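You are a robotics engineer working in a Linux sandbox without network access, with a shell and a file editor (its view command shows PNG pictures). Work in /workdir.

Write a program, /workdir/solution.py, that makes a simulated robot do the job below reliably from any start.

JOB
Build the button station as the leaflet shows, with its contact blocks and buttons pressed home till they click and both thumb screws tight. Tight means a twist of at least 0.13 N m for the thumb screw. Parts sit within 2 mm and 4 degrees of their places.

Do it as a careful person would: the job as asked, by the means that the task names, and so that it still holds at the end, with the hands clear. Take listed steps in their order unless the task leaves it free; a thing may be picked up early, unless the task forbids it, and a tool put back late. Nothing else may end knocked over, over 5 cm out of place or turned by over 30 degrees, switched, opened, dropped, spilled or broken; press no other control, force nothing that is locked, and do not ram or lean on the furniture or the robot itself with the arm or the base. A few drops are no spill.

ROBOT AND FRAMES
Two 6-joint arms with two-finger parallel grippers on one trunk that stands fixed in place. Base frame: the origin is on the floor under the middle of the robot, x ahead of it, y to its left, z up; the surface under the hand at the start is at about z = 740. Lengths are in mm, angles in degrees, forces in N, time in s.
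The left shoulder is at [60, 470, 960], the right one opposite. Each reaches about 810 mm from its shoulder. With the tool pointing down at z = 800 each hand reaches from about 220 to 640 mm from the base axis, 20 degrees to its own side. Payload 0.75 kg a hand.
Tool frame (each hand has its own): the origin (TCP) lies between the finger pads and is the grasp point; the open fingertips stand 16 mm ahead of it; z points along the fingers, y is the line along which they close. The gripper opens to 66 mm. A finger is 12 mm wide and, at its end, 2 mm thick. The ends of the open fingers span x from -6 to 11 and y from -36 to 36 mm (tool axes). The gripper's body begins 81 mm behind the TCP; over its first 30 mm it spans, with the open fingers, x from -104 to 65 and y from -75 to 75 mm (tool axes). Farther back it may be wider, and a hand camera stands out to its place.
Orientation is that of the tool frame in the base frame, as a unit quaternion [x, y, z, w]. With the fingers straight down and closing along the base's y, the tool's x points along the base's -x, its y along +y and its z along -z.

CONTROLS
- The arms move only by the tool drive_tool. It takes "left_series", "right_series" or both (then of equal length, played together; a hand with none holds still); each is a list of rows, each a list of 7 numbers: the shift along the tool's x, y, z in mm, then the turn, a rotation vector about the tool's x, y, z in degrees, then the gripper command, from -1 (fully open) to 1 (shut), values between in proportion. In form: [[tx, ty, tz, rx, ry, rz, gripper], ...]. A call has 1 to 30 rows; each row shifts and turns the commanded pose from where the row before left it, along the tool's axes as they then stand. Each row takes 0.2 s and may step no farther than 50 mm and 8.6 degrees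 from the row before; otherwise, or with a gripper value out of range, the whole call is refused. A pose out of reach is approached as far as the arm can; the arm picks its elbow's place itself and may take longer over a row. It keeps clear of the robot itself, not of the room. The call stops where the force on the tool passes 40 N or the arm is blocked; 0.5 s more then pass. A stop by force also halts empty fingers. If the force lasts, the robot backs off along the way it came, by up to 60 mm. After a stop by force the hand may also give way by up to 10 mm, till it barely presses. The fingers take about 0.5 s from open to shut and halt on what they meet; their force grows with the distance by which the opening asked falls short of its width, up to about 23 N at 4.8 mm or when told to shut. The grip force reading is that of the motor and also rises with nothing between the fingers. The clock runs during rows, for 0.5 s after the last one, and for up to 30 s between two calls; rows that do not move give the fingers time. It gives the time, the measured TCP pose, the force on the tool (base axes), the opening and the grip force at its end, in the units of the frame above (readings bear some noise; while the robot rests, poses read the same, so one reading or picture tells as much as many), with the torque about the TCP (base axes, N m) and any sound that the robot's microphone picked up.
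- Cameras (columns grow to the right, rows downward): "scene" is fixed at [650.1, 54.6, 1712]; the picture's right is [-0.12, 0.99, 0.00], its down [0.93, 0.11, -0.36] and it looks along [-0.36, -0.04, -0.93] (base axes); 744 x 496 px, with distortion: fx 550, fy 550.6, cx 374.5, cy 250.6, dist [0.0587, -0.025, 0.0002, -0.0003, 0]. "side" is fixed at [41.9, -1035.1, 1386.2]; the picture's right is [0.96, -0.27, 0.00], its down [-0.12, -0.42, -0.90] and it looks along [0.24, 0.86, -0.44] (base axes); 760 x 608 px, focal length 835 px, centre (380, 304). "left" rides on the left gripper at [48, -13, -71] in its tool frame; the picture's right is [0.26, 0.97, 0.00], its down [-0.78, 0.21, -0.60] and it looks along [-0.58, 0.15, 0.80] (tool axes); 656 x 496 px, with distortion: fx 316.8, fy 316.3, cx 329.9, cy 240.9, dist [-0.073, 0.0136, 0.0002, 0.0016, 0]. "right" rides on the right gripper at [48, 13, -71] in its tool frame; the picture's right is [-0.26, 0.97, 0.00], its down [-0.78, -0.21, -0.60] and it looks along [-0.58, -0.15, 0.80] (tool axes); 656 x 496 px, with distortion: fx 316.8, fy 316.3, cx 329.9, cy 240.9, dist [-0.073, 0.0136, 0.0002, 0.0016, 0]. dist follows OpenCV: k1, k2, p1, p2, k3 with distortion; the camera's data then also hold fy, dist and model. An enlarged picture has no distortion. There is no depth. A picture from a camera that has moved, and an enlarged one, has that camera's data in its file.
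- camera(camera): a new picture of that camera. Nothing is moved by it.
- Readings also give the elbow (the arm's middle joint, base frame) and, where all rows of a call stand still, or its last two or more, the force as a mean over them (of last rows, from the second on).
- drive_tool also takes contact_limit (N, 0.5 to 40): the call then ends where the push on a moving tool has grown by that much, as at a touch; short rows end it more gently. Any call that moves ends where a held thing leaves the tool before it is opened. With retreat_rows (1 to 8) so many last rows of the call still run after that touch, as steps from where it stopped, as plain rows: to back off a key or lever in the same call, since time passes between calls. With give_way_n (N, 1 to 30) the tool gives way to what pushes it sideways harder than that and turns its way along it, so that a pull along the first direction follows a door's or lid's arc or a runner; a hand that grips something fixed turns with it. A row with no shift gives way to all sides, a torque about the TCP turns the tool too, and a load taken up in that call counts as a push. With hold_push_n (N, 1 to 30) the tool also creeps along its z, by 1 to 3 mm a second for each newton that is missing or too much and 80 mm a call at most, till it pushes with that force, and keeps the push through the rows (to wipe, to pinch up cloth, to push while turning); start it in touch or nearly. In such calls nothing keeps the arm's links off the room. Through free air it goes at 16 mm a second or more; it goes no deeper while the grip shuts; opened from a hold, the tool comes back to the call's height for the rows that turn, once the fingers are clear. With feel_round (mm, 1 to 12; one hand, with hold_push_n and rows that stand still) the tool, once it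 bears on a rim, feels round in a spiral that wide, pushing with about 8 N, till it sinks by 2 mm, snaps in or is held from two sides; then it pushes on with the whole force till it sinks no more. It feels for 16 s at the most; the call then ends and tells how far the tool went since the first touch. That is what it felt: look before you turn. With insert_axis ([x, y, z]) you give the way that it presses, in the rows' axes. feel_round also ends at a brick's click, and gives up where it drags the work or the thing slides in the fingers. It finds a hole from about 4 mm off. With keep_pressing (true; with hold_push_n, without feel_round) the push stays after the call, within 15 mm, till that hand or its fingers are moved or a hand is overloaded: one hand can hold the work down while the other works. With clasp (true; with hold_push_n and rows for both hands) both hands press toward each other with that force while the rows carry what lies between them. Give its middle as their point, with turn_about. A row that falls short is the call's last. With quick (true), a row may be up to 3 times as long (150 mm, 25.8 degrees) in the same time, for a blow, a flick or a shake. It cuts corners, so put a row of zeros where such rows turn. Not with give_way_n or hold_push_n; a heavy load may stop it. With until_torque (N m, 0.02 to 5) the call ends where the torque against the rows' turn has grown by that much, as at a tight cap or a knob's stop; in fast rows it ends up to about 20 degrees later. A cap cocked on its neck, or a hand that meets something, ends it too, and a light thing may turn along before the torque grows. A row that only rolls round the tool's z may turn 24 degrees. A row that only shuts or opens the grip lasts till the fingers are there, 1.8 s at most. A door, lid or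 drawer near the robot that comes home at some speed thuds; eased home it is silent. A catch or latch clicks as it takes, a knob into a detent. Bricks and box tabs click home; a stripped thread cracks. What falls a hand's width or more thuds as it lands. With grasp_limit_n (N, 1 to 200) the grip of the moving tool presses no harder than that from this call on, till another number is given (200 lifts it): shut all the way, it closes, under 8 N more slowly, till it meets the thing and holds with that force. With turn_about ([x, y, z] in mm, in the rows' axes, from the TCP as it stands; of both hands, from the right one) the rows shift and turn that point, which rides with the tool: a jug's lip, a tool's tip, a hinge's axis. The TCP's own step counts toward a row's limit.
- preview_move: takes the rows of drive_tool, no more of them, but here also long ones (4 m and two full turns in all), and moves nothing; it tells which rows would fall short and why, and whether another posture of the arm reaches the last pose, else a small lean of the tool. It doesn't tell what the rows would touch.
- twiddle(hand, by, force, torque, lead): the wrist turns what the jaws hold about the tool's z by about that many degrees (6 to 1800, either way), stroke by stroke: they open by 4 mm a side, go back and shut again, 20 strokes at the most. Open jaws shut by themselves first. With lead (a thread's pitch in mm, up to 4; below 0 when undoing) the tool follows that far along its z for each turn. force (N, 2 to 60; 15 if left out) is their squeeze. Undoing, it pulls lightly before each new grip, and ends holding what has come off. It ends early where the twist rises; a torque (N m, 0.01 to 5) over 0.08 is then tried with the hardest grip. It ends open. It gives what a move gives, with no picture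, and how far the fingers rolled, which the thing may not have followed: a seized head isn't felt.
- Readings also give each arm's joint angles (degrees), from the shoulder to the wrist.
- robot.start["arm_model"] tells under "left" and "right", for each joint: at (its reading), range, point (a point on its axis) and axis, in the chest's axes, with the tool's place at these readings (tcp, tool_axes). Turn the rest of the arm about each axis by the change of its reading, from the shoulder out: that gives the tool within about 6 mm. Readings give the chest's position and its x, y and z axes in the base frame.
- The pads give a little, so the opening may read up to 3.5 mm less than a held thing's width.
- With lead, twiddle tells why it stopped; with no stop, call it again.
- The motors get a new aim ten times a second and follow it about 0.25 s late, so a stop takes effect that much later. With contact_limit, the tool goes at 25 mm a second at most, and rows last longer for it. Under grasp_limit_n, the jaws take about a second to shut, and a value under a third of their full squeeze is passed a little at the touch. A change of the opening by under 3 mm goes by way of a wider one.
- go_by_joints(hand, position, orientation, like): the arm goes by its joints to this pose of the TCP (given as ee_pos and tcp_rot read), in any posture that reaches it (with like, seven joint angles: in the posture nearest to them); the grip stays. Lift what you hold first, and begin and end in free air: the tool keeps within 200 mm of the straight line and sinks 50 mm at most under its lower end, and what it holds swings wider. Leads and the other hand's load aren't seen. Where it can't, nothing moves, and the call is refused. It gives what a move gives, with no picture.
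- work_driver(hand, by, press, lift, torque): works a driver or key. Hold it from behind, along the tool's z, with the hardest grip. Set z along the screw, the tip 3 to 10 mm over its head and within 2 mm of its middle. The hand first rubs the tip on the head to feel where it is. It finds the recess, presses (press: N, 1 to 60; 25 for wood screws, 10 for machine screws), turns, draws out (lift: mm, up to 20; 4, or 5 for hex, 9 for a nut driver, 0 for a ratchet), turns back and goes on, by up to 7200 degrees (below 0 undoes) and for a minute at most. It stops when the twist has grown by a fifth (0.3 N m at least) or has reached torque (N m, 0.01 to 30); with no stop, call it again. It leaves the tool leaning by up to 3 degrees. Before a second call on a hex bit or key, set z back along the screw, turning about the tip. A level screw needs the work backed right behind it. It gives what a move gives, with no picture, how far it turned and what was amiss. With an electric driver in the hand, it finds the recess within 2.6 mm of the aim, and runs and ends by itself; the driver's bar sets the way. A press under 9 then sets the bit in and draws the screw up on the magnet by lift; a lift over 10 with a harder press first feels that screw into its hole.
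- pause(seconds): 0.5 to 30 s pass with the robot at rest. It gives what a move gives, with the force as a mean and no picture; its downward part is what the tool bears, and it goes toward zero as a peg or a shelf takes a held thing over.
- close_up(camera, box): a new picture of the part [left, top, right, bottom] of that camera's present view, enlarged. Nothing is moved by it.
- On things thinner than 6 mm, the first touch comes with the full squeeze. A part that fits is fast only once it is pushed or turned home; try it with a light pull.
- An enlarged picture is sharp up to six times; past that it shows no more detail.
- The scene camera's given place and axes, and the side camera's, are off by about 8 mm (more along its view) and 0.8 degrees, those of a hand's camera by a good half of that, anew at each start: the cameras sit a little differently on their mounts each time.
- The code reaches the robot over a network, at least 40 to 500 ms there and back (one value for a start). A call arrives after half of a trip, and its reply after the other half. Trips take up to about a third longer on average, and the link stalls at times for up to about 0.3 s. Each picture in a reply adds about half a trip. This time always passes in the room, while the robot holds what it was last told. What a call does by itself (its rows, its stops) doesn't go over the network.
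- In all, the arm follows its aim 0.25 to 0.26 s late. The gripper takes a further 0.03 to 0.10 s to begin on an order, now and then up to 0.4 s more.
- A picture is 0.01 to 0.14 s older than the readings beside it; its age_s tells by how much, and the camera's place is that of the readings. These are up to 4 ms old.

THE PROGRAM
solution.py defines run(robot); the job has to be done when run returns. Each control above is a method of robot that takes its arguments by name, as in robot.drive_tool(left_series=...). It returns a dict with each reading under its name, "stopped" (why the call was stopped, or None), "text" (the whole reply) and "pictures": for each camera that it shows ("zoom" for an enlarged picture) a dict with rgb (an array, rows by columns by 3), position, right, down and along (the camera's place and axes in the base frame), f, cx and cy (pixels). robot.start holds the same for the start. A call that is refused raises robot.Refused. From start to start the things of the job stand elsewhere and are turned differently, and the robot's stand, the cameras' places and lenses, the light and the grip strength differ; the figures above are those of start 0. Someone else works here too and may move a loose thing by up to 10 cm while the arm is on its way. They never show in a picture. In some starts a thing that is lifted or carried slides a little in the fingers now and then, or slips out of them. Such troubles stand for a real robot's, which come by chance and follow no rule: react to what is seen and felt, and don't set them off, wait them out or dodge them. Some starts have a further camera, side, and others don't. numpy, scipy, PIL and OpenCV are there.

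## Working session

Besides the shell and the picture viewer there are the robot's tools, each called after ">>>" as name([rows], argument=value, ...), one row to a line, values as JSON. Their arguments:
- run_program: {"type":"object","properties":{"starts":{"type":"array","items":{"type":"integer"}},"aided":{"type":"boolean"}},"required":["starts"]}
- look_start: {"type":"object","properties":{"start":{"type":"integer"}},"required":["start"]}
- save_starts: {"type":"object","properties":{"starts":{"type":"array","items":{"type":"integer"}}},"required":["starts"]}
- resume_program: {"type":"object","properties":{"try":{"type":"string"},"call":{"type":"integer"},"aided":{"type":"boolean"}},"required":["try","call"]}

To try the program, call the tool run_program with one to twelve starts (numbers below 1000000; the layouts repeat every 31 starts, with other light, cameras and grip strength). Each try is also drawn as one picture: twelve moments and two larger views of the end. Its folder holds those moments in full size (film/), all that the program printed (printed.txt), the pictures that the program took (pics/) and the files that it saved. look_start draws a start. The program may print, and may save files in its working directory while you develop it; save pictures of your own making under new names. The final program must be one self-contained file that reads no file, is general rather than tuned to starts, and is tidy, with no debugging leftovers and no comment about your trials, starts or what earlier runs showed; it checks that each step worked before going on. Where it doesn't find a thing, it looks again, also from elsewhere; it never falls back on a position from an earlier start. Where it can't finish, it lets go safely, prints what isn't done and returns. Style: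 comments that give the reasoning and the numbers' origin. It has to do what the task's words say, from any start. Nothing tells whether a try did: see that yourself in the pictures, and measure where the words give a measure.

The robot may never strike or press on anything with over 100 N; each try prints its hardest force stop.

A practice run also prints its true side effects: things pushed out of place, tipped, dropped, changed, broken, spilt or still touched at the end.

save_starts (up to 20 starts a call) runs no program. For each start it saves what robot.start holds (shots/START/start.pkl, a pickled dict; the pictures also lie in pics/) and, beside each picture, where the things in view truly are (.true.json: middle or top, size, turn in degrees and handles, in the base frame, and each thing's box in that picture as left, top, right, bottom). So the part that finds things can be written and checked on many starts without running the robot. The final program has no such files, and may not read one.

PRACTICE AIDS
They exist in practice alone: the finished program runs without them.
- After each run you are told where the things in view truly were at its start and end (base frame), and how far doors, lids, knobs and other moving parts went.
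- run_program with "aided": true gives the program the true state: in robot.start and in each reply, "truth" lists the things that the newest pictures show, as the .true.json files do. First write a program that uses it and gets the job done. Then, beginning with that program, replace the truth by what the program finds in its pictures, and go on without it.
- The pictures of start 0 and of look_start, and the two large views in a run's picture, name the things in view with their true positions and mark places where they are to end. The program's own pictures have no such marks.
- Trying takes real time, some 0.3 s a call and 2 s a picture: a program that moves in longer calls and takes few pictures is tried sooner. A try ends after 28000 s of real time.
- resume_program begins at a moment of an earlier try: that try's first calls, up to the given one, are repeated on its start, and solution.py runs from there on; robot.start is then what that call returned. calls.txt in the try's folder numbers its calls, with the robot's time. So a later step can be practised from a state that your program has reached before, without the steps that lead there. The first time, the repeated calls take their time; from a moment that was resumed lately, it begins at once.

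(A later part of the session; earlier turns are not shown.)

```bash
cd /workdir; cat src/f_find.py src/g_plan.py
```

```text
# ----------------------------------------------------------------------------------------------
# Finding parts: draw each way a part can lie, and keep what explains the picture best
# ----------------------------------------------------------------------------------------------

def tint_and_shade(seen, expected):
    """The squared difference in tint, and the logarithm of the ratio of brightness."""
    seen, expected = seen + 0.06, expected + 0.06
    a, b = seen.sum(-1, keepdims=True), expected.sum(-1, keepdims=True)
    return ((seen / a - expected / b) ** 2).sum(-1), np.log(a / b)[..., 0]


class Patch:
    """The pixels of a grid, and how badly the known things explain each of them."""

    def __init__(self, world, picture, uv, things):
        self.picture, self.uv = picture, uv
        self.items = world.backdrop(picture, things)
        owner, self.paint, normal = picture.draw(self.items, uv)
        self.seen = picture.at(uv)
        # Nothing shows behind a finger or the leaflet, and the table's edge ends the search.
        ground = picture.on_level(uv, TABLE_Z + 10)
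        self.free = (picture.contains(uv, 1) & ((owner < 0) | (owner >= len(world.fingers(picture))))
                     & (self.paint != MATERIALS.index("paper")))
        self.on_table = ground[..., 0] > world.table_edge
        tint, shade = tint_and_shade(self.seen, picture.look(self.paint, normal))
        # Table and mat are each as bright as their lighter half is hereabouts.
        plain = np.zeros_like(self.free)
        for name in ("table", "mat"):
            mine = (self.paint == MATERIALS.index(name)) & self.free & self.on_table
            if (mine & (tint < 0.05 ** 2)).sum() > 40:
                shade[mine] -= np.percentile(shade[mine & (tint < 0.05 ** 2)], 60)
            plain |= mine
        self.plain, self.tint, self.shade = plain, tint, shade
        lit = (shade / np.where(plain, 0.09, 0.22)) ** 2
        shadow = np.where(shade < 0, 2.5 + (np.minimum(shade + 0.5, 0) / 0.15) ** 2, 99)
        self.cost = np.minimum(tint / np.where(plain, 0.025, 0.05) ** 2 + np.minimum(lit, shadow), 10)
        self.cost = np.where(self.on_table, self.cost, np.minimum(self.cost, 3))
        self.maps = {}

    def gain(self, paint, top):
        """For each pixel: how much better this paint explains it than the known things do."""
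        if (paint, top) not in self.maps:
            name = MATERIALS[paint]
            expected = np.minimum(COLOURS[paint] * (1.0 if top else 0.7), 1 / self.picture.gain)
            tint, shade = tint_and_shade(self.seen, expected)
            # Metal mirrors anything; coloured plastic fades in highlights.
            spread = 0.45 if name == "steel" else 0.17 if name in ("white", "cover") and top else 0.3
            fade = 0.04 if np.ptp(COLOURS[paint]) < 0.1 else 0.075
            cost = tint / fade ** 2 + (shade / spread) ** 2 + 2 * np.log(spread / 0.12)
            self.maps[paint, top] = ((self.cost - np.minimum(cost, 10)) * self.free).astype(np.float32)
        return self.maps[paint, top]

    def layers(self, meshes, T):
        """The part alone as masks, one for each paint on its tops and on its sides."""
        owner, paint, normal = self.picture.draw([(meshes, inv(self.picture.pose) @ T)], self.uv)
        label = np.where(owner == 0, 2 * paint + (normal @ self.picture.pose[2, :3] > 0.5), -1)
        return {divmod(int(k), 2): label == k for k in np.unique(label) if k >= 0}


class Sighting:
    """A part of some kind and colour at a pose, fitted to one picture."""

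    def __init__(self, patch, kind, colour, T):
        self.patch, self.kind, self.colour, self.pose = patch, kind, colour, T
        self.score = self.support = 0.0

    @property
    def centre(self):
        return apply(self.pose, self.kind.centre)

    @property
    def plain(self):
        """Stains, lettering and shadows may have a part's colour, but not its edges."""
        return self.score > 25 and self.support > 0.24

    def refine(self, lift=0.3, tilt=0.5):
        """Fit the edges, with that much doubt about height and tilt, and weigh the evidence."""
        patch, kind, meshes = self.patch, self.kind, self.kind.meshes[self.colour]
        picture, start = patch.picture, self.pose @ shift(kind.centre)
        C, doubt = inv(picture.pose), np.array([2.5, 2.5, lift, tilt, tilt, 7])
        scale = picture.f / norm(start[:3, 3] - picture.pose[:3, 3])

        def moved(x):
            return nudge(start, x * doubt) @ shift(-kind.centre)

        fit = Fit([picture], lambda x: [[(meshes, C @ moved(x))] + patch.items], 6,
                  spacing=max(3, 2 * scale))
        if kind is COVER and tilt < 2:
            fit.search(3, 200)
        fit.refine([max(3, int(mm * scale)) for mm in ((4, 4, 2, 1) if tilt > 2 else (3, 1.5, 1))])
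        found = Sighting(patch, kind, self.colour, moved(fit.x))
        area = sum(patch.gain(*key)[mask].sum() for key, mask in patch.layers(meshes, found.pose).items())
        step = norm(patch.uv[0, 1] - patch.uv[0, 0]) / scale
        found.support, found.fit = fit.support, fit
        found.area = area * step ** 2
        found.edge = (fit.support - 0.25) * fit.count * fit.spacing / scale
        found.score = found.area / 40 + found.edge - fit.x @ fit.x / 2
        # A fit that is free to tilt always gains a little, so it has to gain clearly.
        found.score -= (6 + 0.12 * abs(found.edge)) * (tilt > 2)
        return found


def patch_round(world, picture, point, half, things):
    scale = picture.f / norm(point - picture.pose[:3, 3])
    s = np.linspace(-half, half, 91) * scale
    return Patch(world, picture, picture.pixel(point) + np.stack(np.meshgrid(s, s), -1), things)


def placings(world, kind, uv, picture, height=None):
    """The ways in which a part seen at this pixel may lie."""
    spot = picture.on_level(uv, BOARD_Z + 12)
    local = apply(inv(world.board()), spot)[:2]
    inset = BOARD_HALF - np.abs(local)
    levels = [z for z, may in ((BOARD_Z, inset.min() > -12), (TABLE_Z, inset.min() < 8)) if may]
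    turns = [rot(Z * yaw) @ rot(v) for v, period in kind.rests
             for yaw in range(0, period, 10 if kind in (SCREW, COVER) else 20)]
    ways = [(R, z) for R in turns for z in levels]
    if kind is BLOCK and -28 < inset.min() < 5:
        # A block may stand on the table with one end up on the board's edge.
        outward = np.eye(3)[inset.argmin()] * np.sign(local[inset.argmin()])
        ways += [(rot(np.cross(Z, outward) * 21) @ R, TABLE_Z) for R in turns[:27]]
    for R, z in ways:
        height = apply(kind.resting(R, spot[:2], z), kind.centre)[2]
        yield kind.resting(R, picture.on_level(uv, height)[:2], z)


def identify(world, picture, point, kinds, things, reach=14, expected=None):
    """Sightings of these kinds within reach (mm) of a point, the best first.

    expected: a colour and a pose that are worth trying in any case.
    """
    half = max(kind.radius for kind in kinds) + reach + 3
    patch, uv = patch_round(world, picture, point, half, things), picture.pixel(point)
    n, step = int(np.ceil(reach / half * 45)), patch.uv[0, 1, 0] - patch.uv[0, 0, 0]
    guesses = []
    for kind in kinds:
        stand_in = MATERIALS.index(next(iter(kind.meshes)))
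        for T in placings(world, kind, uv, picture):
            layers = patch.layers(kind.shape, T)
            if not layers:
                continue
            u, v, w, h = cv2.boundingRect(np.any(list(layers.values()), 0)[n:-n, n:-n].astype(np.uint8))
            masks = {key: m[n + v:n + v + h, n + u:n + u + w].astype(np.float32) for key, m in layers.items()}

            def slide(paint, top, mask):
                return cv2.matchTemplate(patch.gain(paint, top)[v:v + h + 2 * n, u:u + w + 2 * n],
                                         mask, cv2.TM_CCORR)

            shared = sum(slide(*key, m) for key, m in masks.items() if key[0] != stand_in)
            for colour in kind.meshes:
                total = shared + sum(slide(MATERIALS.index(colour), key[1], m)
                                     for key, m in masks.items() if key[0] == stand_in)
                _, best, _, at = cv2.minMaxLoc(total)
                centre = apply(T, kind.centre)
                moved = picture.on_level(uv + (np.array(at) - n) * step, centre[2]) - centre
                guesses.append((best * (half / 45) ** 2, kind, colour, shift(moved) @ T))
    guesses.sort(key=lambda g: -g[0])
    # Only the best few unlike guesses are worth fitting.
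    found = []
    for area, kind, colour, T in guesses:
        if len(found) == 8 or area < 0.6 * guesses[0][0] - 500:
            break
        alike = [f for f in found if (f.kind, f.colour) == (kind, colour)]
        if len(alike) < 4 and all(norm(f.pose[:3, 2] - T[:3, 2]) > 0.3 or abs(f.pose[2, 3] - T[2, 3]) > 5
                                  or not kind.round and abs(f.pose[:3, 0] @ T[:3, 0]) < 0.85 for f in alike):
            found.append(Sighting(patch, kind, colour, T))
    if expected:
        found.append(Sighting(patch, kinds[0], *expected))
    found = sorted((f.refine() for f in found), key=lambda f: -f.score)
    # A part may be propped on something, unless it stands on a round end.
    found += [f.refine(2.5, 7) for f in found[:2]
              if f.kind is not COVER and not (f.kind.round and abs(f.pose[2, 2]) > 0.99)]
    return sorted(found, key=lambda f: -f.score)


def seeds(world, picture, things):
    """Points at which something shows that the known things do not explain, the plainest first."""
    scale = picture.f / norm(picture.on_level(picture.size / 2, TABLE_Z) - picture.pose[:3, 3])
    uv = picture.grid(max(2.0, 2.2 * scale))
    patch = Patch(world, picture, uv, things)
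    # The light changes across a whole picture, so here brightness counts against the surroundings.
    around = cv2.medianBlur(np.clip(patch.shade * 100 + 128, 0, 255).astype(np.uint8), 31) / 100 - 1.28
    shade = patch.shade - np.where(patch.plain, around, 0)
    odd = np.minimum(patch.tint / 0.04 ** 2 + (shade / np.where(shade > 0, 0.1, 0.25)) ** 2, 8)
    odd = np.where(patch.plain, odd, np.maximum(patch.cost - 4, 0)) * patch.free * patch.on_table
    # Opening takes out lines and lettering, which are thinner than any part.
    odd = cv2.morphologyEx(odd.astype(np.float32), cv2.MORPH_OPEN, np.ones((3, 3), np.uint8))
    odd = cv2.GaussianBlur(odd, (0, 0), 3)
    peaks = (odd == cv2.dilate(odd, np.ones((11, 11), np.uint8))) & (odd > 1.5)
    return picture.on_level(uv[peaks][np.argsort(-odd[peaks])], BOARD_Z + 12)


def find_cover(world, picture, things):
    """The cover is known by its yellow ring; wood and brass are far less yellow."""
    spot = picture.on_level(picture.size / 2, TABLE_Z)
    uv = picture.grid(max(2.0, 3 * picture.f / norm(spot - picture.pose[:3, 3])))
    patch = Patch(world, picture, uv, things)
    yellow = (patch.seen[..., :2].min(-1) - patch.seen[..., 2] > 0.35) & patch.free & patch.on_table
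    yellow = cv2.GaussianBlur(yellow.astype(np.float32), (0, 0), 5)
    if yellow.max() < 0.1:
        return []
    at = uv.reshape(-1, 2)[yellow.argmax()]
    return identify(world, picture, picture.on_level(at, BOARD_Z + 35), [COVER], things, 9)


def share_out(world, pictures, parts):
    """Search the pictures for these parts, and give each the place that suits it best.

    An upturned button hides its colour, and gets the one that is left over.
    """
    things, places = world.fixed() + world.loose(), []
    kinds = list({part.kind: None for part in parts if part.kind is not COVER})
    for picture in pictures if parts else []:
        if world.cover in parts:
            places.append(find_cover(world, picture, things))
        for point in seeds(world, picture, things) if kinds else []:
            known = [k for k, found in enumerate(places) if found and norm((found[0].centre - point)[:2]) < 22]
            margin = 22 * picture.f / norm(point - picture.pose[:3, 3])
            if any(places[k][0].support > 0.5 for k in known) or not picture.contains(picture.pixel(point), margin):
                continue
            found = [f for f in identify(world, picture, point, kinds, things) if f.plain]
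            same = [f for f in places if f and found and norm((f[0].centre - found[0].centre)[:2]) < 16]
            if same:
                same[0][:] = sorted(same[0] + found, key=lambda f: -f.score)
            else:
                places.append(found)
    best = [[next((f for f in found if f.plain and (f.kind, f.colour) == (p.kind, p.colour)), None)
             for p in parts] for found in places]
    scores = np.reshape([[f.score if f else 0 for f in row] for row in best], (len(places), len(parts)))
    for i, j in zip(*linear_sum_assignment(-scores)):
        if best[i][j]:
            parts[j].pose = best[i][j].pose


# ----------------------------------------------------------------------------------------------
# Planning: which hand takes a part how, and whether it must be set down and taken anew on the way
# ----------------------------------------------------------------------------------------------

def shell(x, y, z, spacing=16):
    """Points on the outside of a box given by its three ranges."""
    axes = [np.linspace(a, b, int(np.ceil((b - a) / spacing)) + 1) for a, b in (x, y, z)]
    points = np.stack(np.meshgrid(*axes), -1).reshape(-1, 3)
    return points[((points == points.min(0)) | (points == points.max(0))).any(1)]


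# The hand in its tool frame: rear fingers, rail, the two camera mounts and the wrist.
BODY = np.vstack([shell((-34, 34), (-62, 62), (-80, -54)), shell((-37, 37), (-75, 75), (-111, -81)),
                  shell((-104, -37), (-28, 28), (-125, -93)), shell((37, 65), (-28, 28), (-111, -70)),
                  shell((-45, 45), (-45, 45), (-245, -111), 23)])
CORNERS = BODY[ConvexHull(BODY).vertices]
# One finger's wedge, from its tip (s = 0) to 51 mm behind it.
WEDGE = np.array([[x, y, 16 - 51 * s] for s in (0, 0.1, 0.2, 0.32, 0.45, 0.6, 0.8, 1)
                  for x in np.linspace(-1.8 - 18.2 * s, 8.2 + 10.1 * s, 3 + int(4 * s))
                  for y in (5.1 * s, 1.8 + 22.7 * s)])
TIPS = np.tile(WEDGE[:, 2] > 8, 2)
PLATFORM = [box(90, 640, 0, 833, "black", 90 * X)]
PADS = np.array([3.0, 0, 11])        # where the pads bear on a part
OPEN = 66.0
PLAY = 11.0         # by how much the jaws stand wider than a part when they pass over it


def finger_points(gap):
    side = WEDGE + np.multiply.outer(gap / 2, Y)[..., None, :]
    return np.concatenate([side, side * [1, -1, 1]], -2)


class Terrain:
    """The height of everything but one part, on a grid. As nothing overhangs, a hand that is
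    clear somewhere can also get there straight from above."""

    CELL, CORNER = 2.0, np.array([0.0, -800.0])

    def __init__(self, world, but=None):
        self.bare = np.full((800, 480), TABLE_Z, np.float32)
        faces = [face for meshes, T in world.fixed() + world.loose(but) + [(PLATFORM, np.eye(4))]
                 for m in meshes for face in apply(T, m.points)[m.faces[m.normals @ T[2, :3] > 0.01]]]
        for face in sorted(faces, key=lambda f: f[:, 2].max()):
            corners = np.round((face[:, :2] - self.CORNER) / self.CELL * 16).astype(np.int32)
            cv2.fillConvexPoly(self.bare, corners, max(TABLE_Z, face[:, 2].max()), shift=4)
        self.fine, self.wide, self.coarse = (cv2.dilate(self.bare, self.disc(mm)) for mm in (2, 6, 10))
        self.table_edge = world.table_edge

    def disc(self, radius):
        return cv2.getStructuringElement(cv2.MORPH_ELLIPSE, (2 * int(radius / self.CELL) + 1,) * 2)

    def at(self, heights, points):
        i = np.round((points[..., :2] - self.CORNER) / self.CELL).astype(np.int32)
        return heights[np.clip(i[..., 1], 0, 799), np.clip(i[..., 0], 0, 479)]

    def clearance(self, heights, poses, points):
        """For each pose: how high above the heights the lowest of these points is."""
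        placed = apply_all(poses, points)
        return (placed[..., 2] - self.at(heights, placed)).min(1)

    def headroom(self, poses, gap, load=None):
        """The same for a hand under way, which allows for a part that is not where it is thought."""
        points = np.vstack([BODY, finger_points(gap)] + ([] if load is None else [load]))
        return self.clearance(np.maximum(self.coarse, BOARD_Z + 32), poses, points)

    def spots(self):
        """Level places, and the room (mm) round each; roomy ones that both hands reach come first."""
        step = cv2.morphologyEx(self.bare, cv2.MORPH_GRADIENT, np.ones((3, 3), np.uint8))
        x, y = np.meshgrid(*(c + self.CELL * np.arange(n) for c, n in zip(self.CORNER, self.bare.shape[::-1])))
        level = (step < 1) & (self.bare < BOARD_Z + 1) & (x > self.table_edge + 12)
        room = np.minimum(cv2.distanceTransform(level.astype(np.uint8), cv2.DIST_L2, 5) * self.CELL, 50)
        far = np.hypot(x - shoulder("left")[0], np.abs(y) + shoulder("left")[1])
        merit = np.where((room > 19) & (x < 620) & (np.abs(y) < 480), room - far / 8 + 200, 0)
        found = []
        while merit.max() > 0 and len(found) < 64:
            k = merit.argmax()
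            found.append((np.array([x.flat[k], y.flat[k], self.bare.flat[k]]), room.flat[k]))
            merit[np.hypot(x - x.flat[k], y - y.flat[k]) < 42] = 0
        return found


def strain(q):
    """What a posture costs: more toward a stretched elbow, a straight wrist or a joint's end."""
    margin = np.minimum(q - Q_LOW, Q_HIGH - q).min(-1)
    cost = sum(np.maximum(easy - value, 0) / 5
               for value, easy in ((q[..., 2], 32), (q[..., 4], 26), (margin, 16)))
    return np.where((q[..., 2] > 19) & (q[..., 4] > 9) & (margin > 5), cost, np.inf)


class Grasps:
    """The ways to hold a kind of part: the tool's pose in the part's frame, the width between
    the jaws, and what each costs for carrying and for putting the part into the station.

    holds: (the turn that brings the jaws' line from the part's y to where it is, width, the point
    between the pads, how far the fingertips reach past it, cost). Each is tried at every pitch
    about that line.
    """

    def __init__(self, holds, pitches, fitting):
        rows = [(shift(point) @ turn(way) @ turn(Y * (180 + pitch)) @ shift([-3.2, 0, past - 16]), width,
                 cost, np.inf if way[0] else fitting(pitch))
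                for way, width, point, past, cost in holds for pitch in pitches]
        self.poses, self.widths, self.costs, self.fitting = (np.array(v) for v in zip(*rows))


def upright(pitch):
    """A part that is pressed in with a slanted hand would pivot between the pads."""
    return (pitch / 10) ** 2 if abs(pitch) <= 20 else np.inf


def slanted(pitch):
    """A screw goes in best with its shaft slanting toward the hand's camera, which sees the tip."""
    if not 30 <= abs(pitch) <= 65:
        return np.inf
    return abs(pitch + 48) / 8 if pitch < 0 else 2 + abs(pitch - 55) / 10


ANY_PITCH = range(-180, 180, 5)
GRASPS = {
    BLOCK: Grasps([(0 * Z, 17.8, 20 * Z, 7, 0), (0 * Z, 17.8, 15 * Z, 4, 1), (90 * Z, 34, 15 * Z, 4, 1),
                   (90 * X, 30.6, 15.3 * Z, 4, 4)], ANY_PITCH, upright),
    # The fingertips end above the cover when the bezel sits on it.
    BUTTON: Grasps([(0 * Z, 28.8, 18.5 * Z, 3, 0)], ANY_PITCH, upright),
    MUSHROOM: Grasps([(0 * Z, 35.6, 27 * Z, 4, 0)], ANY_PITCH, upright),
    SCREW: Grasps([(0 * Z, 19.5, 52 * Z, 4, 0), (0 * Z, 19.5, 52 * Z, 1.5, 2)], ANY_PITCH, slanted),
    COVER: Grasps([(spin * Z, 58, [0, y, 24], 6, (y / 12) ** 2) for spin in (90, 270) for y in (0, 14, -14, 28, -28)],
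                  range(-35, 36, 5), lambda pitch: (pitch / 15) ** 2),
}
# How a part may be set down between two holds.
STAGING = {BLOCK: [0 * X, 90 * X, 90 * Y], BUTTON: [0 * Y, 74 * Y, 90 * Y], MUSHROOM: [0 * Y, 71 * Y, 90 * Y],
           SCREW: [90 * Y], COVER: [0 * Y]}
TRANSFER_COST = 9.0


class Move:
    """One hand takes the part with the tool at `take` and puts it at `goal`, the tool at `put`."""

    def __init__(self, side, width, take, put, goal, final):
        self.side, self.width, self.take, self.put, self.goal, self.final = side, width, take, put, goal, final


class Planner:
    """Finds the cheapest chain of moves that brings a part to its seat, and gives the first.

    held: (side, tool pose in the part's frame, width) if a hand has the part already.
    """

    def __init__(self, world, part, seat, held=None):
        self.world, self.part, self.kind, self.seat, self.held = world, part, part.kind, seat, held
        self.terrain = Terrain(world, part)
        known = GRASPS[self.kind]
        self.grasps, self.widths, self.costs, self.fitting = known.poses, known.widths, known.costs, known.fitting
        if held:
            unlike = np.abs(self.kind.spins[:, None] @ self.grasps - held[1])[..., :3, :].sum(-2) @ [9, 9, 9, 0.2]
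            like = unlike.min(0).argmin()
            self.grasps, self.widths = np.concatenate([self.grasps, [held[1]]]), np.r_[self.widths, held[2]]
            self.costs, self.fitting = np.r_[self.costs, 0], np.r_[self.fitting, self.fitting[like]]

    def cost(self, side, tools, widths):
        """What each of these tool poses costs; infinite where the arm or the room forbids it."""
        offsets, terrain = self.world.x[World.JOINTS[side]], self.terrain
        cost = strain(inverse(side, tools) - offsets)
        cost += 1.5 * (np.degrees(np.arccos(np.clip(-tools[:, 2, 2], -1, 1))) / 45) ** 2
        possible = np.flatnonzero(np.isfinite(cost))
        for k in np.array_split(possible, len(possible) // 2000 + 1):
            cost[k] += np.where((inverse(side, shift(45 * Z) @ tools[k])[:, 4] > 3)
                                & (terrain.clearance(terrain.coarse, tools[k], CORNERS) > 4), 0, np.inf)
            k = k[np.isfinite(cost[k])]
            jaws = np.concatenate([finger_points(widths[k])[:, TIPS],
                                   finger_points(np.minimum(widths[k] + PLAY, OPEN))], 1)
            jaws = apply_all(tools[k], jaws)
            tight, roomy = ((jaws[..., 2] - terrain.at(h, jaws)).min(1) for h in (terrain.fine, terrain.wide))
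            cost[k] += np.where(tight > 0.9, 2.5 * (roomy < 0), np.inf)
            k = k[np.isfinite(cost[k])]
            room = terrain.clearance(terrain.coarse, tools[k], BODY)
            cost[k] += np.where(room > 4, np.maximum(20 - room, 0) / 6, np.inf)
        return cost

    def table(self, poses):
        """The least cost for each pose of the part, hand and grasp, and the spin that has it."""
        spun = poses[:, None] @ self.kind.spins
        # Only tools that point downward, with fairly level jaws, come into question.
        up = np.einsum("psi,gij->psgj", spun[:, :, 2, :3], self.grasps[:, :3, 1:3])
        slant = np.abs(up[..., 0])
        p, s, g = np.nonzero((up[..., 1] < (-0.4 if len(poses) == 1 else -0.6)) & (slant < (0.55 if len(poses) < 30 else 0.14)))
        costs = np.full((len(poses), 2, len(self.grasps), len(self.kind.spins)), np.inf, np.float32)
        for hand, side in enumerate(SIDE):
            costs[p, hand, g, s] = self.cost(side, spun[p, s] @ self.grasps[g], self.widths[g]) + 8 * slant[p, s, g]
        return costs.min(3), costs.argmin(3)

    def stages(self, spots):
        """Poses in which the part could lie there clear of everything, and what each costs."""
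        kind, terrain = self.kind, self.terrain
        turns = [rot(Z * yaw) @ rot(rest) for rest in STAGING[kind]
                 for yaw in range(0, 1 if kind.round and not rest.any() else 360, 20)]
        low, high = kind.points.min(0), kind.points.max(0)
        poses = np.array([kind.resting(R, spot[:2] + (R @ (kind.centre - (low + high) / 2))[:2], spot[2])
                          for spot, _ in spots for R in turns])
        under = apply_all(poses, shell(*zip(low, high), 8))
        level = np.ptp(np.c_[terrain.at(terrain.fine, under), terrain.at(terrain.bare, under)], axis=1) < 1
        level &= under[..., 0].min(1) > terrain.table_edge + 15
        # A round part on its side may roll a little.
        rolls = kind.round & (np.abs(poses[:, 2, 2]) < 0.7)
        costs = np.repeat([(50 - room) / 15 for _, room in spots], len(turns)) * (1 + rolls)
        return poses[level], costs[level]

    def start(self, shun):
        """What it costs to take the part with each hand and grasp, and where the tool then is."""
        if self.held:
            costs = np.full((2, len(self.grasps)), np.inf)
            costs[list(SIDE).index(self.held[0]), -1] = 0
            return costs, None
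        # At the edge of its reach a hand may have to take a part askew; the jaws then turn it.
        skews = [0 * Z] + [yaw * Z + roll for yaw in (0, 11, -11, 22, -22)
                           for roll in [0 * X] + [12 * v for v in (X, -X, Y, -Y)] * (self.kind is BLOCK)][1:]
        centre = self.part.pose @ shift(self.kind.centre)
        poses = np.array([nudge(centre, np.r_[0, 0, 0, v]) @ shift(-self.kind.centre)
                          for v in skews[:1 if self.kind is COVER else None]])
        costs, spin = self.table(poses)
        costs[1:] += (TRANSFER_COST + norm(skews, axis=1)[1:len(poses)] / 3)[:, None, None]
        tools = poses[:, None, None] @ self.kind.spins[spin] @ self.grasps
        for move in shun:
            hand = list(SIDE).index(move.side)
            costs[:, hand] += 4 * (np.abs(tools[:, hand] - move.take)[..., :3, :3].max((2, 3)) < 0.3)
        return costs.min(0), np.take_along_axis(tools, costs.argmin(0)[None, ..., None, None], 0)[0]

    def next_move(self, shun=()):
        """shun: moves that have failed; the like of them cost more. Gives None if there is no way."""
        first, takes = self.start(shun)
        poses, extra = self.seat[None], np.zeros(1)
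        table, spin = self.table(poses)
        table += self.fitting
        if not (np.isfinite(first).any() and np.isfinite(table).any()):
            return None
        spots, moves = None, 1
        while True:
            # value[i]: the cost of getting from pose i to the seat, which is pose 0.
            value = np.r_[0, np.full(len(poses) - 1, np.inf)]
            for _ in range(4):
                onward = (table + value[:, None, None]).min(0) + self.costs
                value[1:] = TRANSFER_COST + extra[1:] + (table[1:] + onward).min((1, 2))
            total = first + table + value[:, None, None] + self.costs
            # More places to set it down are tried as long as the best way is a dear one.
            if total.min() < TRANSFER_COST * moves or spots == []:
                break
            spots = self.terrain.spots() if spots is None else spots
            (stages, dear), spots, moves = self.stages(spots[:8]), spots[8:], moves + 1
            more = (stages, dear, *self.table(stages))
            poses, extra, table, spin = (np.concatenate(v) for v in zip((poses, extra, table, spin), more))
        if not np.isfinite(total.min()):
            return None
        k, hand, g = np.unravel_index(total.argmin(), total.shape)
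        goal = poses[k] @ self.kind.spins[spin[k, hand, g]]
        move = Move(list(SIDE)[hand], self.widths[g], None if self.held else takes[hand, g],
                    goal @ self.grasps[g], goal, k == 0)
        move.total = total.min()
        return move
```

```bash
cd /workdir; cat src/h_arm.py src/i_job.py
```

```text
# ----------------------------------------------------------------------------------------------
# Moving an arm. All poses here are true ones; the readings' offsets are taken off on the way out.
# ----------------------------------------------------------------------------------------------

class Trouble(Exception):
    """A step did not go as it should."""


class Arm:
    """Each soft joint rests SAG below its aim and trails it by DRAG, in the way it last moved
    (its lean). Rows are steps from the robot's last command, so that is tracked as `aim`."""

    SAG = np.array([0, 1.2, 0.45, 0, 0, 0])
    DRAG = np.array([0.12, 0.62, 0.38, 0.15, 0.15, 0.13])
    # N mm for each degree that a joint is held back from its aim, measured against a fixed stop.
    STIFFNESS = np.array([750, 4600, 4000, 180, 650, 180.0])

    def __init__(self, world, side):
        self.world, self.side, self.robot = world, side, world.robot
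        self.opening, self.lean, self.aim, self.heard = OPEN, np.zeros(6), None, ""
        self.part = self.hold = None        # what it carries, and the tool's pose in its frame
        self.parked = False
        self.note(self.robot.start)

    def note(self, reply):
        self.q = np.delete(reply[f"{self.side}_joint angles"], 2)
        self.gap = self.world.gaps[self.side] = reply[f"{self.side}_finger_gap"]
        return reply

    @property
    def offsets(self):
        return self.world.x[World.JOINTS[self.side]]

    @property
    def tool(self):
        return forward(self.side, self.q + self.offsets)

    def joints(self, T):
        return inverse(self.side, T) - self.offsets

    def jump(self, q):
        """Go by joints, through free air. That also sets the command to a known pose."""
        self.lean = np.where(np.abs(q - self.q) > 2, np.sign(q - self.q), 0)
        self.aim = forward(self.side, q - self.SAG)
        self.note(self.robot.go_by_joints(
            hand=self.side, position=self.aim[:3, 3].tolist(), like=np.insert(q, 2, 0).tolist(),
            orientation=Rotation.from_matrix(self.aim[:3, :3]).as_quat().tolist()))

    def send(self, rows, **options):
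        grip = 1 - 2 * self.opening / OPEN
        rows = [[*map(float, row), grip] for row in rows]
        self.parked = False
        reply = self.note(self.robot.drive_tool(**{f"{self.side}_series": rows}, **options))
        self.heard += "".join(line for line in reply["text"].splitlines() if line.startswith("heard"))
        return reply

    def steer(self, aims, step, **options):
        """Move the joints' aims through these angles, straight from each to the next, step mm a row."""
        if not np.isfinite(aims).all():
            raise Trouble(f"the {self.side} arm cannot reach where it has to go")
        rows = []
        for aim in aims:
            goal = forward(self.side, aim)
            whole = untwist(inv(self.aim) @ goal)
            n = int(max(norm(whole[:3]) / step, norm(whole[3:]) / min(8.2, step / 2))) + 1
            stations = [self.aim @ twist(whole * k / n) for k in range(n + 1)]
            rows += [untwist(inv(a) @ b) for a, b in zip(stations, stations[1:])]
            self.aim = goal
        self.heard = ""
        for k in range(0, len(rows), 30):
            reply = self.send(rows[k:k + 30], **options)
            if reply["stopped"]:
                self.aim = None
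                return reply["stopped"]

    def follow(self, path, step=42, pushes=None):
        """Go through these joint readings; gives the reason if the robot stopped short.

        pushes: by how much more the joints are to aim at each of them, to bear on something.
        """
        if self.aim is None:
            self.aim = forward(self.side, self.q - self.SAG + self.DRAG * self.lean)
        aim, last, aims = inverse(self.side, self.aim), self.q, []
        for q, push in zip(path, np.zeros_like(path) if pushes is None else pushes):
            lean = np.where(np.abs(q - last) > 0.02, np.sign(q - last), self.lean)
            slack = self.DRAG * (lean - self.lean)
            # The slack of joints that turn back is taken up first, so that all start together.
            if np.abs(slack[1:3]).max() > 0.3 and pushes is None:
                aims.append(aim + slack)
            aim, self.lean, last = aim + slack + q - last, lean, q
            aims.append(aim + push)
        return self.steer(aims, step)

    def line(self, goal, step=20):
        """Move straight to a pose."""
        start = self.tool
        whole = np.r_[goal[:3, 3] - start[:3, 3], rotvec(goal @ inv(start))]
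        n = int(norm(whole[:3]) / 25) + 1
        return self.follow(self.joints(np.array([nudge(start, whole * k / n) for k in range(1, n + 1)])), step)

    def rates(self, q, point):
        """How a point of the tool moves and turns for a degree of each joint."""
        here, *near = (forward(self.side, q + self.offsets + d) @ shift(point)
                       for d in np.vstack([0 * q, 0.01 * np.eye(6)]))
        return np.column_stack([np.r_[T[:3, 3] - here[:3, 3], rotvec(T @ inv(here))] for T in near]) * 100

    def toward(self, goal, point, q):
        """The readings, near q, that put a point of the tool where it is with the tool at goal.

        Waist and elbow stick and slip by several millimetres, so they stay as they are wherever
        the wrist can make up for it by leaning a degree or so.
        """
        wanted = self.joints(goal)
        if np.isfinite(wanted).all():
            J = self.rates(wanted, point) * np.array([[10], [10], [10], [1], [1], [1.5]])
            for moving in ([1, 3, 4, 5], [0, 1, 3, 4, 5]):
                off = q - wanted
                off[moving] -= np.linalg.lstsq(J[:, moving], J @ off, rcond=None)[0]
                if norm(J @ off) < 1.7:
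                    return wanted + off
        return wanted

    def creep(self, goal, point=PADS):
        """A short, exact move."""
        return self.follow([self.toward(goal, point, self.q)], 8)

    def run_up(self, q, point):
        """A resting wrist joint stays put till its aim is 0.6 degrees off, and then leaps. After a
        longer way it stops where it should, so it first backs off, to the side that lifts the point."""
        back = 1.3 * np.sign(self.rates(q, point)[2] + 0.3) * [0, 0, 0, 1, 1, 1]
        return self.follow([q + back, q], 8)

    def bear(self, steps, point):
        """Go through (tool pose, force) pairs, from free air. The arm is a spring, so the force is
        had by aiming beyond the pose; a hand that meets nothing goes that much too far."""
        path, pushes = [self.q], []
        for T, force in steps:
            path.append(self.toward(T, point, path[-1]))
            pushes.append(self.rates(path[-1], point)[:3].T @ force * np.degrees(1) / self.STIFFNESS)
        return self.follow(path[1:], 8, pushes)

    def relax(self):
        """Aim each joint where it is, so that nothing springs when the jaws open."""
        self.lean = np.zeros(6)
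        if self.aim is not None:
            self.steer([self.q - self.SAG], 20)

    def travel(self, goal):
        """Go to a pose by the joints' shortest way, raised over whatever lies between."""
        terrain, start, end = Terrain(self.world, self.part), self.q + self.offsets, inverse(self.side, goal)
        if not np.isfinite(end).all():
            raise Trouble(f"the {self.side} arm cannot reach where it has to go")
        fine = np.linspace(start, end, 60)
        poses = np.array([forward(self.side, q) for q in fine])
        load = None if self.part is None else apply(inv(self.hold), self.part.kind.points)
        need = np.maximum(16 - terrain.headroom(poses, max(self.gap, self.opening), load), 0)
        lift = np.minimum(np.maximum.accumulate(need), np.maximum.accumulate(need[::-1])[::-1])
        # As few stations as rows are needed, each as high as its neighbourhood asks.
        rows = sum(max(norm(d[:3]) / 40, norm(d[3:]) / 7.6) for d in map(untwist, inv(poses[:-1]) @ poses[1:]))
        n = int(rows) + 1
        lift = maximum_filter1d(lift, 2 * (30 // n) + 1, mode="nearest")
        path = []
        for s in np.linspace(0, 1, n + 1):
            T = forward(self.side, start + s * (end - start))
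            T[2, 3] += np.interp(s, np.linspace(0, 1, 60), lift)
            # Raised, a stretched arm may fall short; it then draws in a little.
            while not inverse(self.side, T)[2] > 15:
                T[:2, 3] += 3 * unit(shoulder(self.side) - T[:3, 3] + HAND_LENGTH * T[:3, 2])[:2]
            path.append(T)
        path = path[int(lift[0] == 0):] + [goal] * int(lift[-1] > 0)
        stopped = self.follow(self.joints(np.array(path)))
        if stopped:
            raise Trouble(f"the {self.side} arm was stopped on its way: {stopped}")

    def grip(self, opening):
        self.opening = min(opening, OPEN)
        return self.send([np.zeros(6)])

    def park(self):
        """High up beside the table's near corner, where it hides nothing from the scene camera."""
        if not self.parked:
            s = SIDE[self.side]
            goal = pose(rot(-20 * s * Z) @ rot(180 * Y), [260, -560 * s, 1080])
            if self.tool[2, 3] > 990:
                self.jump(self.joints(goal))
            else:
                self.travel(goal)
            self.parked = True

    def look(self, search=False):
        """A picture from this hand, which also tells better than the readings where the hand is."""
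        world = self.world
        picture = world.shoot(self.side)
        self.q = picture.q
        held = self.part and (self.part.meshes, inv(self.hold @ world.mount(self.side)))
        picture.placed = world.learn(picture, search, held=held)
        return picture

    def viewpoints(self, point, distance):
        """Free poses from which this hand's camera has a point in the middle of its picture."""
        poses = np.array([turn(Z * yaw) @ turn(Y * (180 + pitch))
                          for yaw in range(0, 360, 20) for pitch in (-25, 0, 25)])
        poses[:, :3, 3] = point - (poses @ MOUNT[self.side] @ shift(distance * Z))[:, :3, 3]
        free = Terrain(self.world, self.part).headroom(poses, OPEN) > 25
        return poses[free & (strain(self.joints(poses)) < 2)]

    def overlook(self, part, take):
        """Free poses from which to look at a part, the one most like the grasp first.

        The part is to show a little above the picture's middle, clear of the fingers.
        """
        middle = apply(part.pose, (part.kind.points.min(0) + part.kind.points.max(0)) / 2)
        sight = MOUNT[self.side] @ turn(17 * X)
        leans = [pose(align(take[:3, 2], unit(take[:3, 2] - k * Z)) @ take[:3, :3]) for k in (0, 2)]
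        rolls = [turn(Z * yaw) @ leans[1] for yaw in (40, -40, 80, -80, 180)]
        terrain, found = Terrain(self.world), []
        for R in leans + rolls:
            poses = np.array([shift(middle) @ R @ shift(-apply(sight, distance * Z)) for distance in (150, 175, 200, 230)])
            found += list(poses[(terrain.headroom(poses, OPEN) > 4) & (strain(self.joints(poses)) < 5)][:1])
        return found


# ----------------------------------------------------------------------------------------------
# The job
# ----------------------------------------------------------------------------------------------

# How a part goes into its place, corner first: the corner of its lower edge (x, y), how far that
# is tipped down (degrees, along x and y), how far it is held back from its wall at first (mm),
# how deep the part goes (mm), and the force that presses it home (N). Blocks click at about 8 N.
# The cover goes over a rim and not into one, so its corner is held outward.
ENTRY = {BLOCK: ((17, 8.9), (3, 6), (2.6, 3.5), POCKET_TOP - FLOOR, 16),
         BUTTON: ((0, 10.8), (0, 6), (0, 1.5), 14, 16),
         MUSHROOM: ((0, 10.8), (0, 6), (0, 1.5), 14, 16),
         COVER: ((29, 116), (4, 0.7), (-2.5, -2.5), RIM - LEDGE, 6)}


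def gripped(kind, hold):
    """The tool's pose in a part's frame, once the jaws have closed from this one."""
    y, pads = hold[:3, 1], apply(hold, [3, 0, 11])
    square = unit(y * [1, 1, 0]) if kind.round else np.round(y * 0.72)
    middle = 15.3 * Z * (kind is BLOCK)
    return pose(align(y, square) @ hold[:3, :3], pads - square * ((pads - middle) @ square)) @ shift([-3, 0, -11])


class Job:
    def __init__(self, robot):
        self.robot, self.world = robot, World(robot)
        self.arms = {side: Arm(self.world, side) for side in SIDE}

    def use(self, side):
        """One arm works at a time, while the other is parked."""
        for other in self.arms.values():
            if other.side != side:
                other.park()
        return self.arms.get(side)

    def prepare(self):
        """Find the board, and from it how each arm's readings and camera are off."""
        world, start = self.world, self.robot.start["pictures"]
        self.use(None)
        for _ in range(3):
            scene = world.shoot("scene")
            if world.find_board(scene):
                break
        else:
            raise Trouble("the kit's board was not found")
        world.table_edge = world.x[0] + TABLE_EDGE
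        world.balance(scene)
        world.find_leaflet(scene)
        # One fixed camera cannot tell its own shift from the board's as well as it seems to.
        world.P = np.diag(World.DOUBT ** 2)
        for side in SIDE:
            self.calibrate(self.use(side), world.develop(side, start[side]))
        self.use(None)
        scene = world.shoot("scene")
        world.learn(scene, search=True)
        world.table_edge = world.x[0] + TABLE_EDGE
        world.find_leaflet(scene)
        self.survey(scene)

    def calibrate(self, arm, picture):
        """Fit the fingers and the board in pictures from postures as unlike as can be."""
        world, used = self.world, []
        for _ in range(7):
            world.balance(picture)
            world.learn(picture, search=not used, fingers=True)
            if world.learn(picture, search=True):
                used.append(picture.q)
                world.balance(picture)
            if len(used) == 4:
                return
            spots = apply(world.board(), [[-30, y * SIDE[arm.side], BOARD_Z] for y in (-20, -120)])
            poses = np.concatenate([arm.viewpoints(spot, 250) for spot in spots])
            poses = poses[poses[:, 2, 3] > BOARD_Z + 110]
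            unlike = (arm.joints(poses)[:, None] - (used + [picture.q])) * [1, 1, 1, 1.5, 1, 0.4]
            arm.travel(poses[norm(unlike, axis=2).min(1).argmax()])
            picture = world.shoot(arm.side)
        raise Trouble(f"the {arm.side} hand's camera does not make out the board")

    def scene_tiles(self, scene):
        """Enlarged pictures, 300 mm high, that cover the board and the table round it."""
        for x in (-100, 115):
            for y in (-120, 120, -360, 360):
                centre = apply(inv(scene.pose) @ self.world.board(), [x, y, BOARD_Z])
                half = scene.f * 150 / centre[2] * scene.size / scene.size[1]
                uv = np.clip(scene.project(centre), half, scene.size - half)
                yield self.world.shoot("scene", np.r_[uv - half, uv + half])

    def survey(self, scene=None):
        """Find all loose parts anew, from the fixed camera."""
        world = self.world
        self.use(None)
        if scene is None:
            scene = world.shoot("scene")
            world.learn(scene)
        wanted = [p for p in world.parts if p.seat is None and all(a.part is not p for a in self.arms.values())]
        for part in wanted:
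            part.pose = None
        share_out(world, [scene], [p for p in wanted if p.kind is COVER])
        share_out(world, self.scene_tiles(scene), [p for p in wanted if p.kind is not COVER])

    # -- Taking a part ---------------------------------------------------------------------------

    def spot(self, part, picture):
        """Find the part in a close picture, near where it is thought to lie."""
        world, kind = self.world, part.kind
        things = world.fixed() + world.loose(but=part)
        found = identify(world, picture, part.centre, [kind], things, 14, (part.colour, part.pose))
        mine = next((f for f in found if f.colour == part.colour), None)
        return mine if mine and mine.plain and mine.support > 0.33 and mine.score > found[0].score - 15 else None

    def take(self, part, move):
        """Look at the part from close by and grip it. False if it did not lie as was thought."""
        world, arm, kind = self.world, self.use(move.side), part.kind
        arm.opening = OPEN
        for view in arm.overlook(part, move.take)[:2]:
            arm.travel(view)
            seen = self.spot(part, arm.look())
            if seen:
                break
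        else:
            part.pose = None
            return False
        before, part.pose = part.pose, kind.likest(seen.pose, part.pose)
        take = part.pose @ inv(before) @ move.take
        change = untwist(inv(move.take) @ take)
        if norm(change[:3]) > 15 or norm(change[3:]) > 12:
            return False
        arm.opening = min(move.width + PLAY, OPEN)
        arm.travel(shift(42 * Z) @ take)
        if arm.creep(shift(26 * Z) @ take) or arm.creep(shift(10 * Z) @ take) or arm.creep(take):
            raise Trouble(f"the hand met something on its way to the {part.name}")
        tool = arm.tool
        self.log_take(untwist(inv(take) @ tool))
        arm.grip(0)
        if not move.width - 5 < arm.gap < move.width + 4:
            raise Trouble(f"the jaws did not close on the {part.name}")
        # The closing jaws have centred the part, and squared it if it has flat sides.
        spun = kind.likest(part.pose, take @ inv(move.put) @ move.goal)
        arm.part, arm.hold, part.pose = part, gripped(kind, inv(spun) @ tool), None
        return True

    def inspect(self, arm):
        """A picture that tells both where the hand is and how the part sits in it."""
        world, part = self.world, arm.part
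        picture = arm.look()
        tool = inv(world.mount(arm.side)) @ shift([3, 0, 11])
        behind = world.backdrop(picture, world.fixed() + world.loose())

        def fitted(doubt, search):
            def place(x):
                return [[(part.meshes, tool @ twist(x * doubt) @ shift([-3, 0, -11]) @ inv(arm.hold))] + behind]
            fit = Fit([picture], place, 6, spacing=5, tolerance=22)
            return (fit.search() if search else fit).refine((10, 6, 4, 3) if search else (6, 4, 3))

        # Most likely it sits as it did. But it may have slid or pivoted between the pads.
        fit, slid = fitted([0.5, 0.3, 0.5, 0.4, 0.7, 0.7], False), fitted([3.5, 0.3, 3.5, 0.7, 8, 1.5], True)
        if slid.support > 1.2 * fit.support:
            fit = slid
        self.last = fit
        if fit.support < 0.22:
            raise Trouble(f"the {part.name} does not show between the fingers")
        arm.hold = inv(world.mount(arm.side) @ fit.place(fit.x)[0][0][1])
        # The picture's own word on the hand's pose is better than what the joints give.
        return picture.pose @ inv(world.mount(arm.side))

    def aim(self, arm, goal, point, tolerance):
        """Bring the held part to the pose goal() by pictures; `point` of it matters most.

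        Gives the turn and shift from where the part is to where the joints' readings put it.
        """
        for tries in range(10):
            tool = self.inspect(arm)
            error, wanted = arm.tool @ inv(tool), arm.part.kind.likest(goal(), tool @ inv(arm.hold))
            spot = apply(inv(arm.hold), point)
            change = arm.toward(error @ wanted @ arm.hold, spot, arm.q) - arm.q
            rates = arm.rates(arm.q, spot)[:3]
            # The shoulder has no steps finer than this, and a little more or less height is harmless.
            change[1] *= not -6 < rates[2, 1] * change[1] < 4.5
            miss = norm(rates @ change)
            self.log_aim(apply(wanted, point) - apply(tool, spot), np.r_[miss, change])
            if miss < tolerance + 0.12 * tries:
                return error
            # The wrist stops within about 0.7 mm by chance, so half of a small miss is not to be chased.
            if arm.run_up(arm.q + change * (0.6 if miss < 2 else 1), spot):
                break
        raise Trouble(f"the {arm.part.name} could not be lined up with its place")

    def release(self, arm):
        """Open a little and rise straight up."""
        arm.relax()
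        arm.grip(arm.gap + PLAY + 1)
        arm.part = None
        if arm.line(shift(45 * Z) @ arm.tool, 12):
            raise Trouble(f"the {arm.side} hand did not come clear")
        # The board is light and gives a little whenever something on it is pushed.
        self.world.loosen(World.BOARD, [1, 1, 0.2])
        self.world.loosen(World.BASE, [0.3, 0.3, 0.15])

    def set_down(self, arm, goal):
        part = arm.part
        arm.travel(shift(25 * Z) @ goal @ arm.hold)
        tool = self.inspect(arm)
        error = arm.tool @ inv(tool)
        arm.bear([(error @ shift(z * Z) @ goal @ arm.hold, -force * Z) for z, force in ((8, 0), (0, 2))], PADS)
        self.release(arm)
        part.pose = goal

    def enter(self, arm, seat):
        """Put the held part into its place in the station.

        The fits are within tenths of a millimetre, finer than the arm can aim; and as it gives
        way sideways at 0.1 N/mm, it cannot slide a part round in search of a hole either. So the
        part is tipped till one corner dips in anywhere, pushed to that corner's walls and righted.
        """
        world, part = self.world, arm.part
        corner, tilt, back, depth, press = ENTRY[part.kind]
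        # Tipped toward the shoulder, the hand has less far to reach.
        signs = np.sign(apply(inv(world.station() @ seat), shoulder(arm.side)))[:2]
        corner, tilt, back = (np.r_[signs * v, 0] for v in (corner, tilt, back))

        def at(height, held_back, tipped):
            return (world.station() @ seat @ shift(corner - held_back * back + height * Z)
                    @ turn(tipped * np.cross(Z, tilt)) @ shift(-corner))

        # It is lined up just above the base's rim, or the cover.
        hover = max(depth, RIM - seat[2, 3]) + 7
        arm.travel(at(hover + 14, 1, 1) @ arm.hold)
        error = self.aim(arm, lambda: at(hover, 1, 1), corner, 0.9)
        push = (world.station() @ seat)[:3, :3] @ np.sign(back)
        steps = [(at(depth - 1.6, 1, 1), -3 * Z), (at(depth - 2.5, 0, 1), 2 * push - 3 * Z),
                 (at(depth - 3, 0, 1), 2.5 * push - 3 * Z), (at(depth - 4.5, 0, 0), 1.5 * push - 5 * Z),
                 (at(0, 0, 0), -6 * Z), (at(0, 0, 0), -press * Z)]
        arm.bear([(error @ T @ arm.hold, force) for T, force in steps], apply(inv(arm.hold), corner))
        clicked = "snap" in arm.heard
        self.log_enter(arm, seat)
        self.release(arm)
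        part.seat = seat

    def stand(self, arm, seat):
        """Put the held screw through the cover and stand it in its insert."""
        world, part = self.world, arm.part

        def at(height):
            return world.station() @ shift((height - seat[2, 3]) * Z) @ seat

        # The last bit is by the shoulder alone, as the wrist would leap; so the tip waits on that arc.
        arm.travel(at(COVER_TOP + 22) @ arm.hold)
        arc = arm.rates(arm.q, apply(inv(arm.hold), 0 * Z))[:3, 1]
        error = self.aim(arm, lambda: shift(arc * 8 / arc[2]) @ at(COVER_TOP), 0 * Z, 0.5)
        tip = apply(inv(arm.hold), 0 * Z)
        above = apply(inv(error @ at(COVER_TOP)) @ arm.tool, tip)[2]
        q = arm.q - (above + 3) / arc[2] * np.eye(6)[1]
        arm.follow([q, arm.toward(error @ at(COVER_TOP - 8) @ arm.hold, tip, q)], 5)
        self.log_enter(arm, shift((COVER_TOP - 8 - seat[2, 3]) * Z) @ seat)
        arm.creep(error @ at(seat[2, 3]) @ arm.hold, tip)
        self.log_enter(arm, seat)
        self.release(arm)
        part.seat = shift([0, seat[1, 3], 15.5])
```

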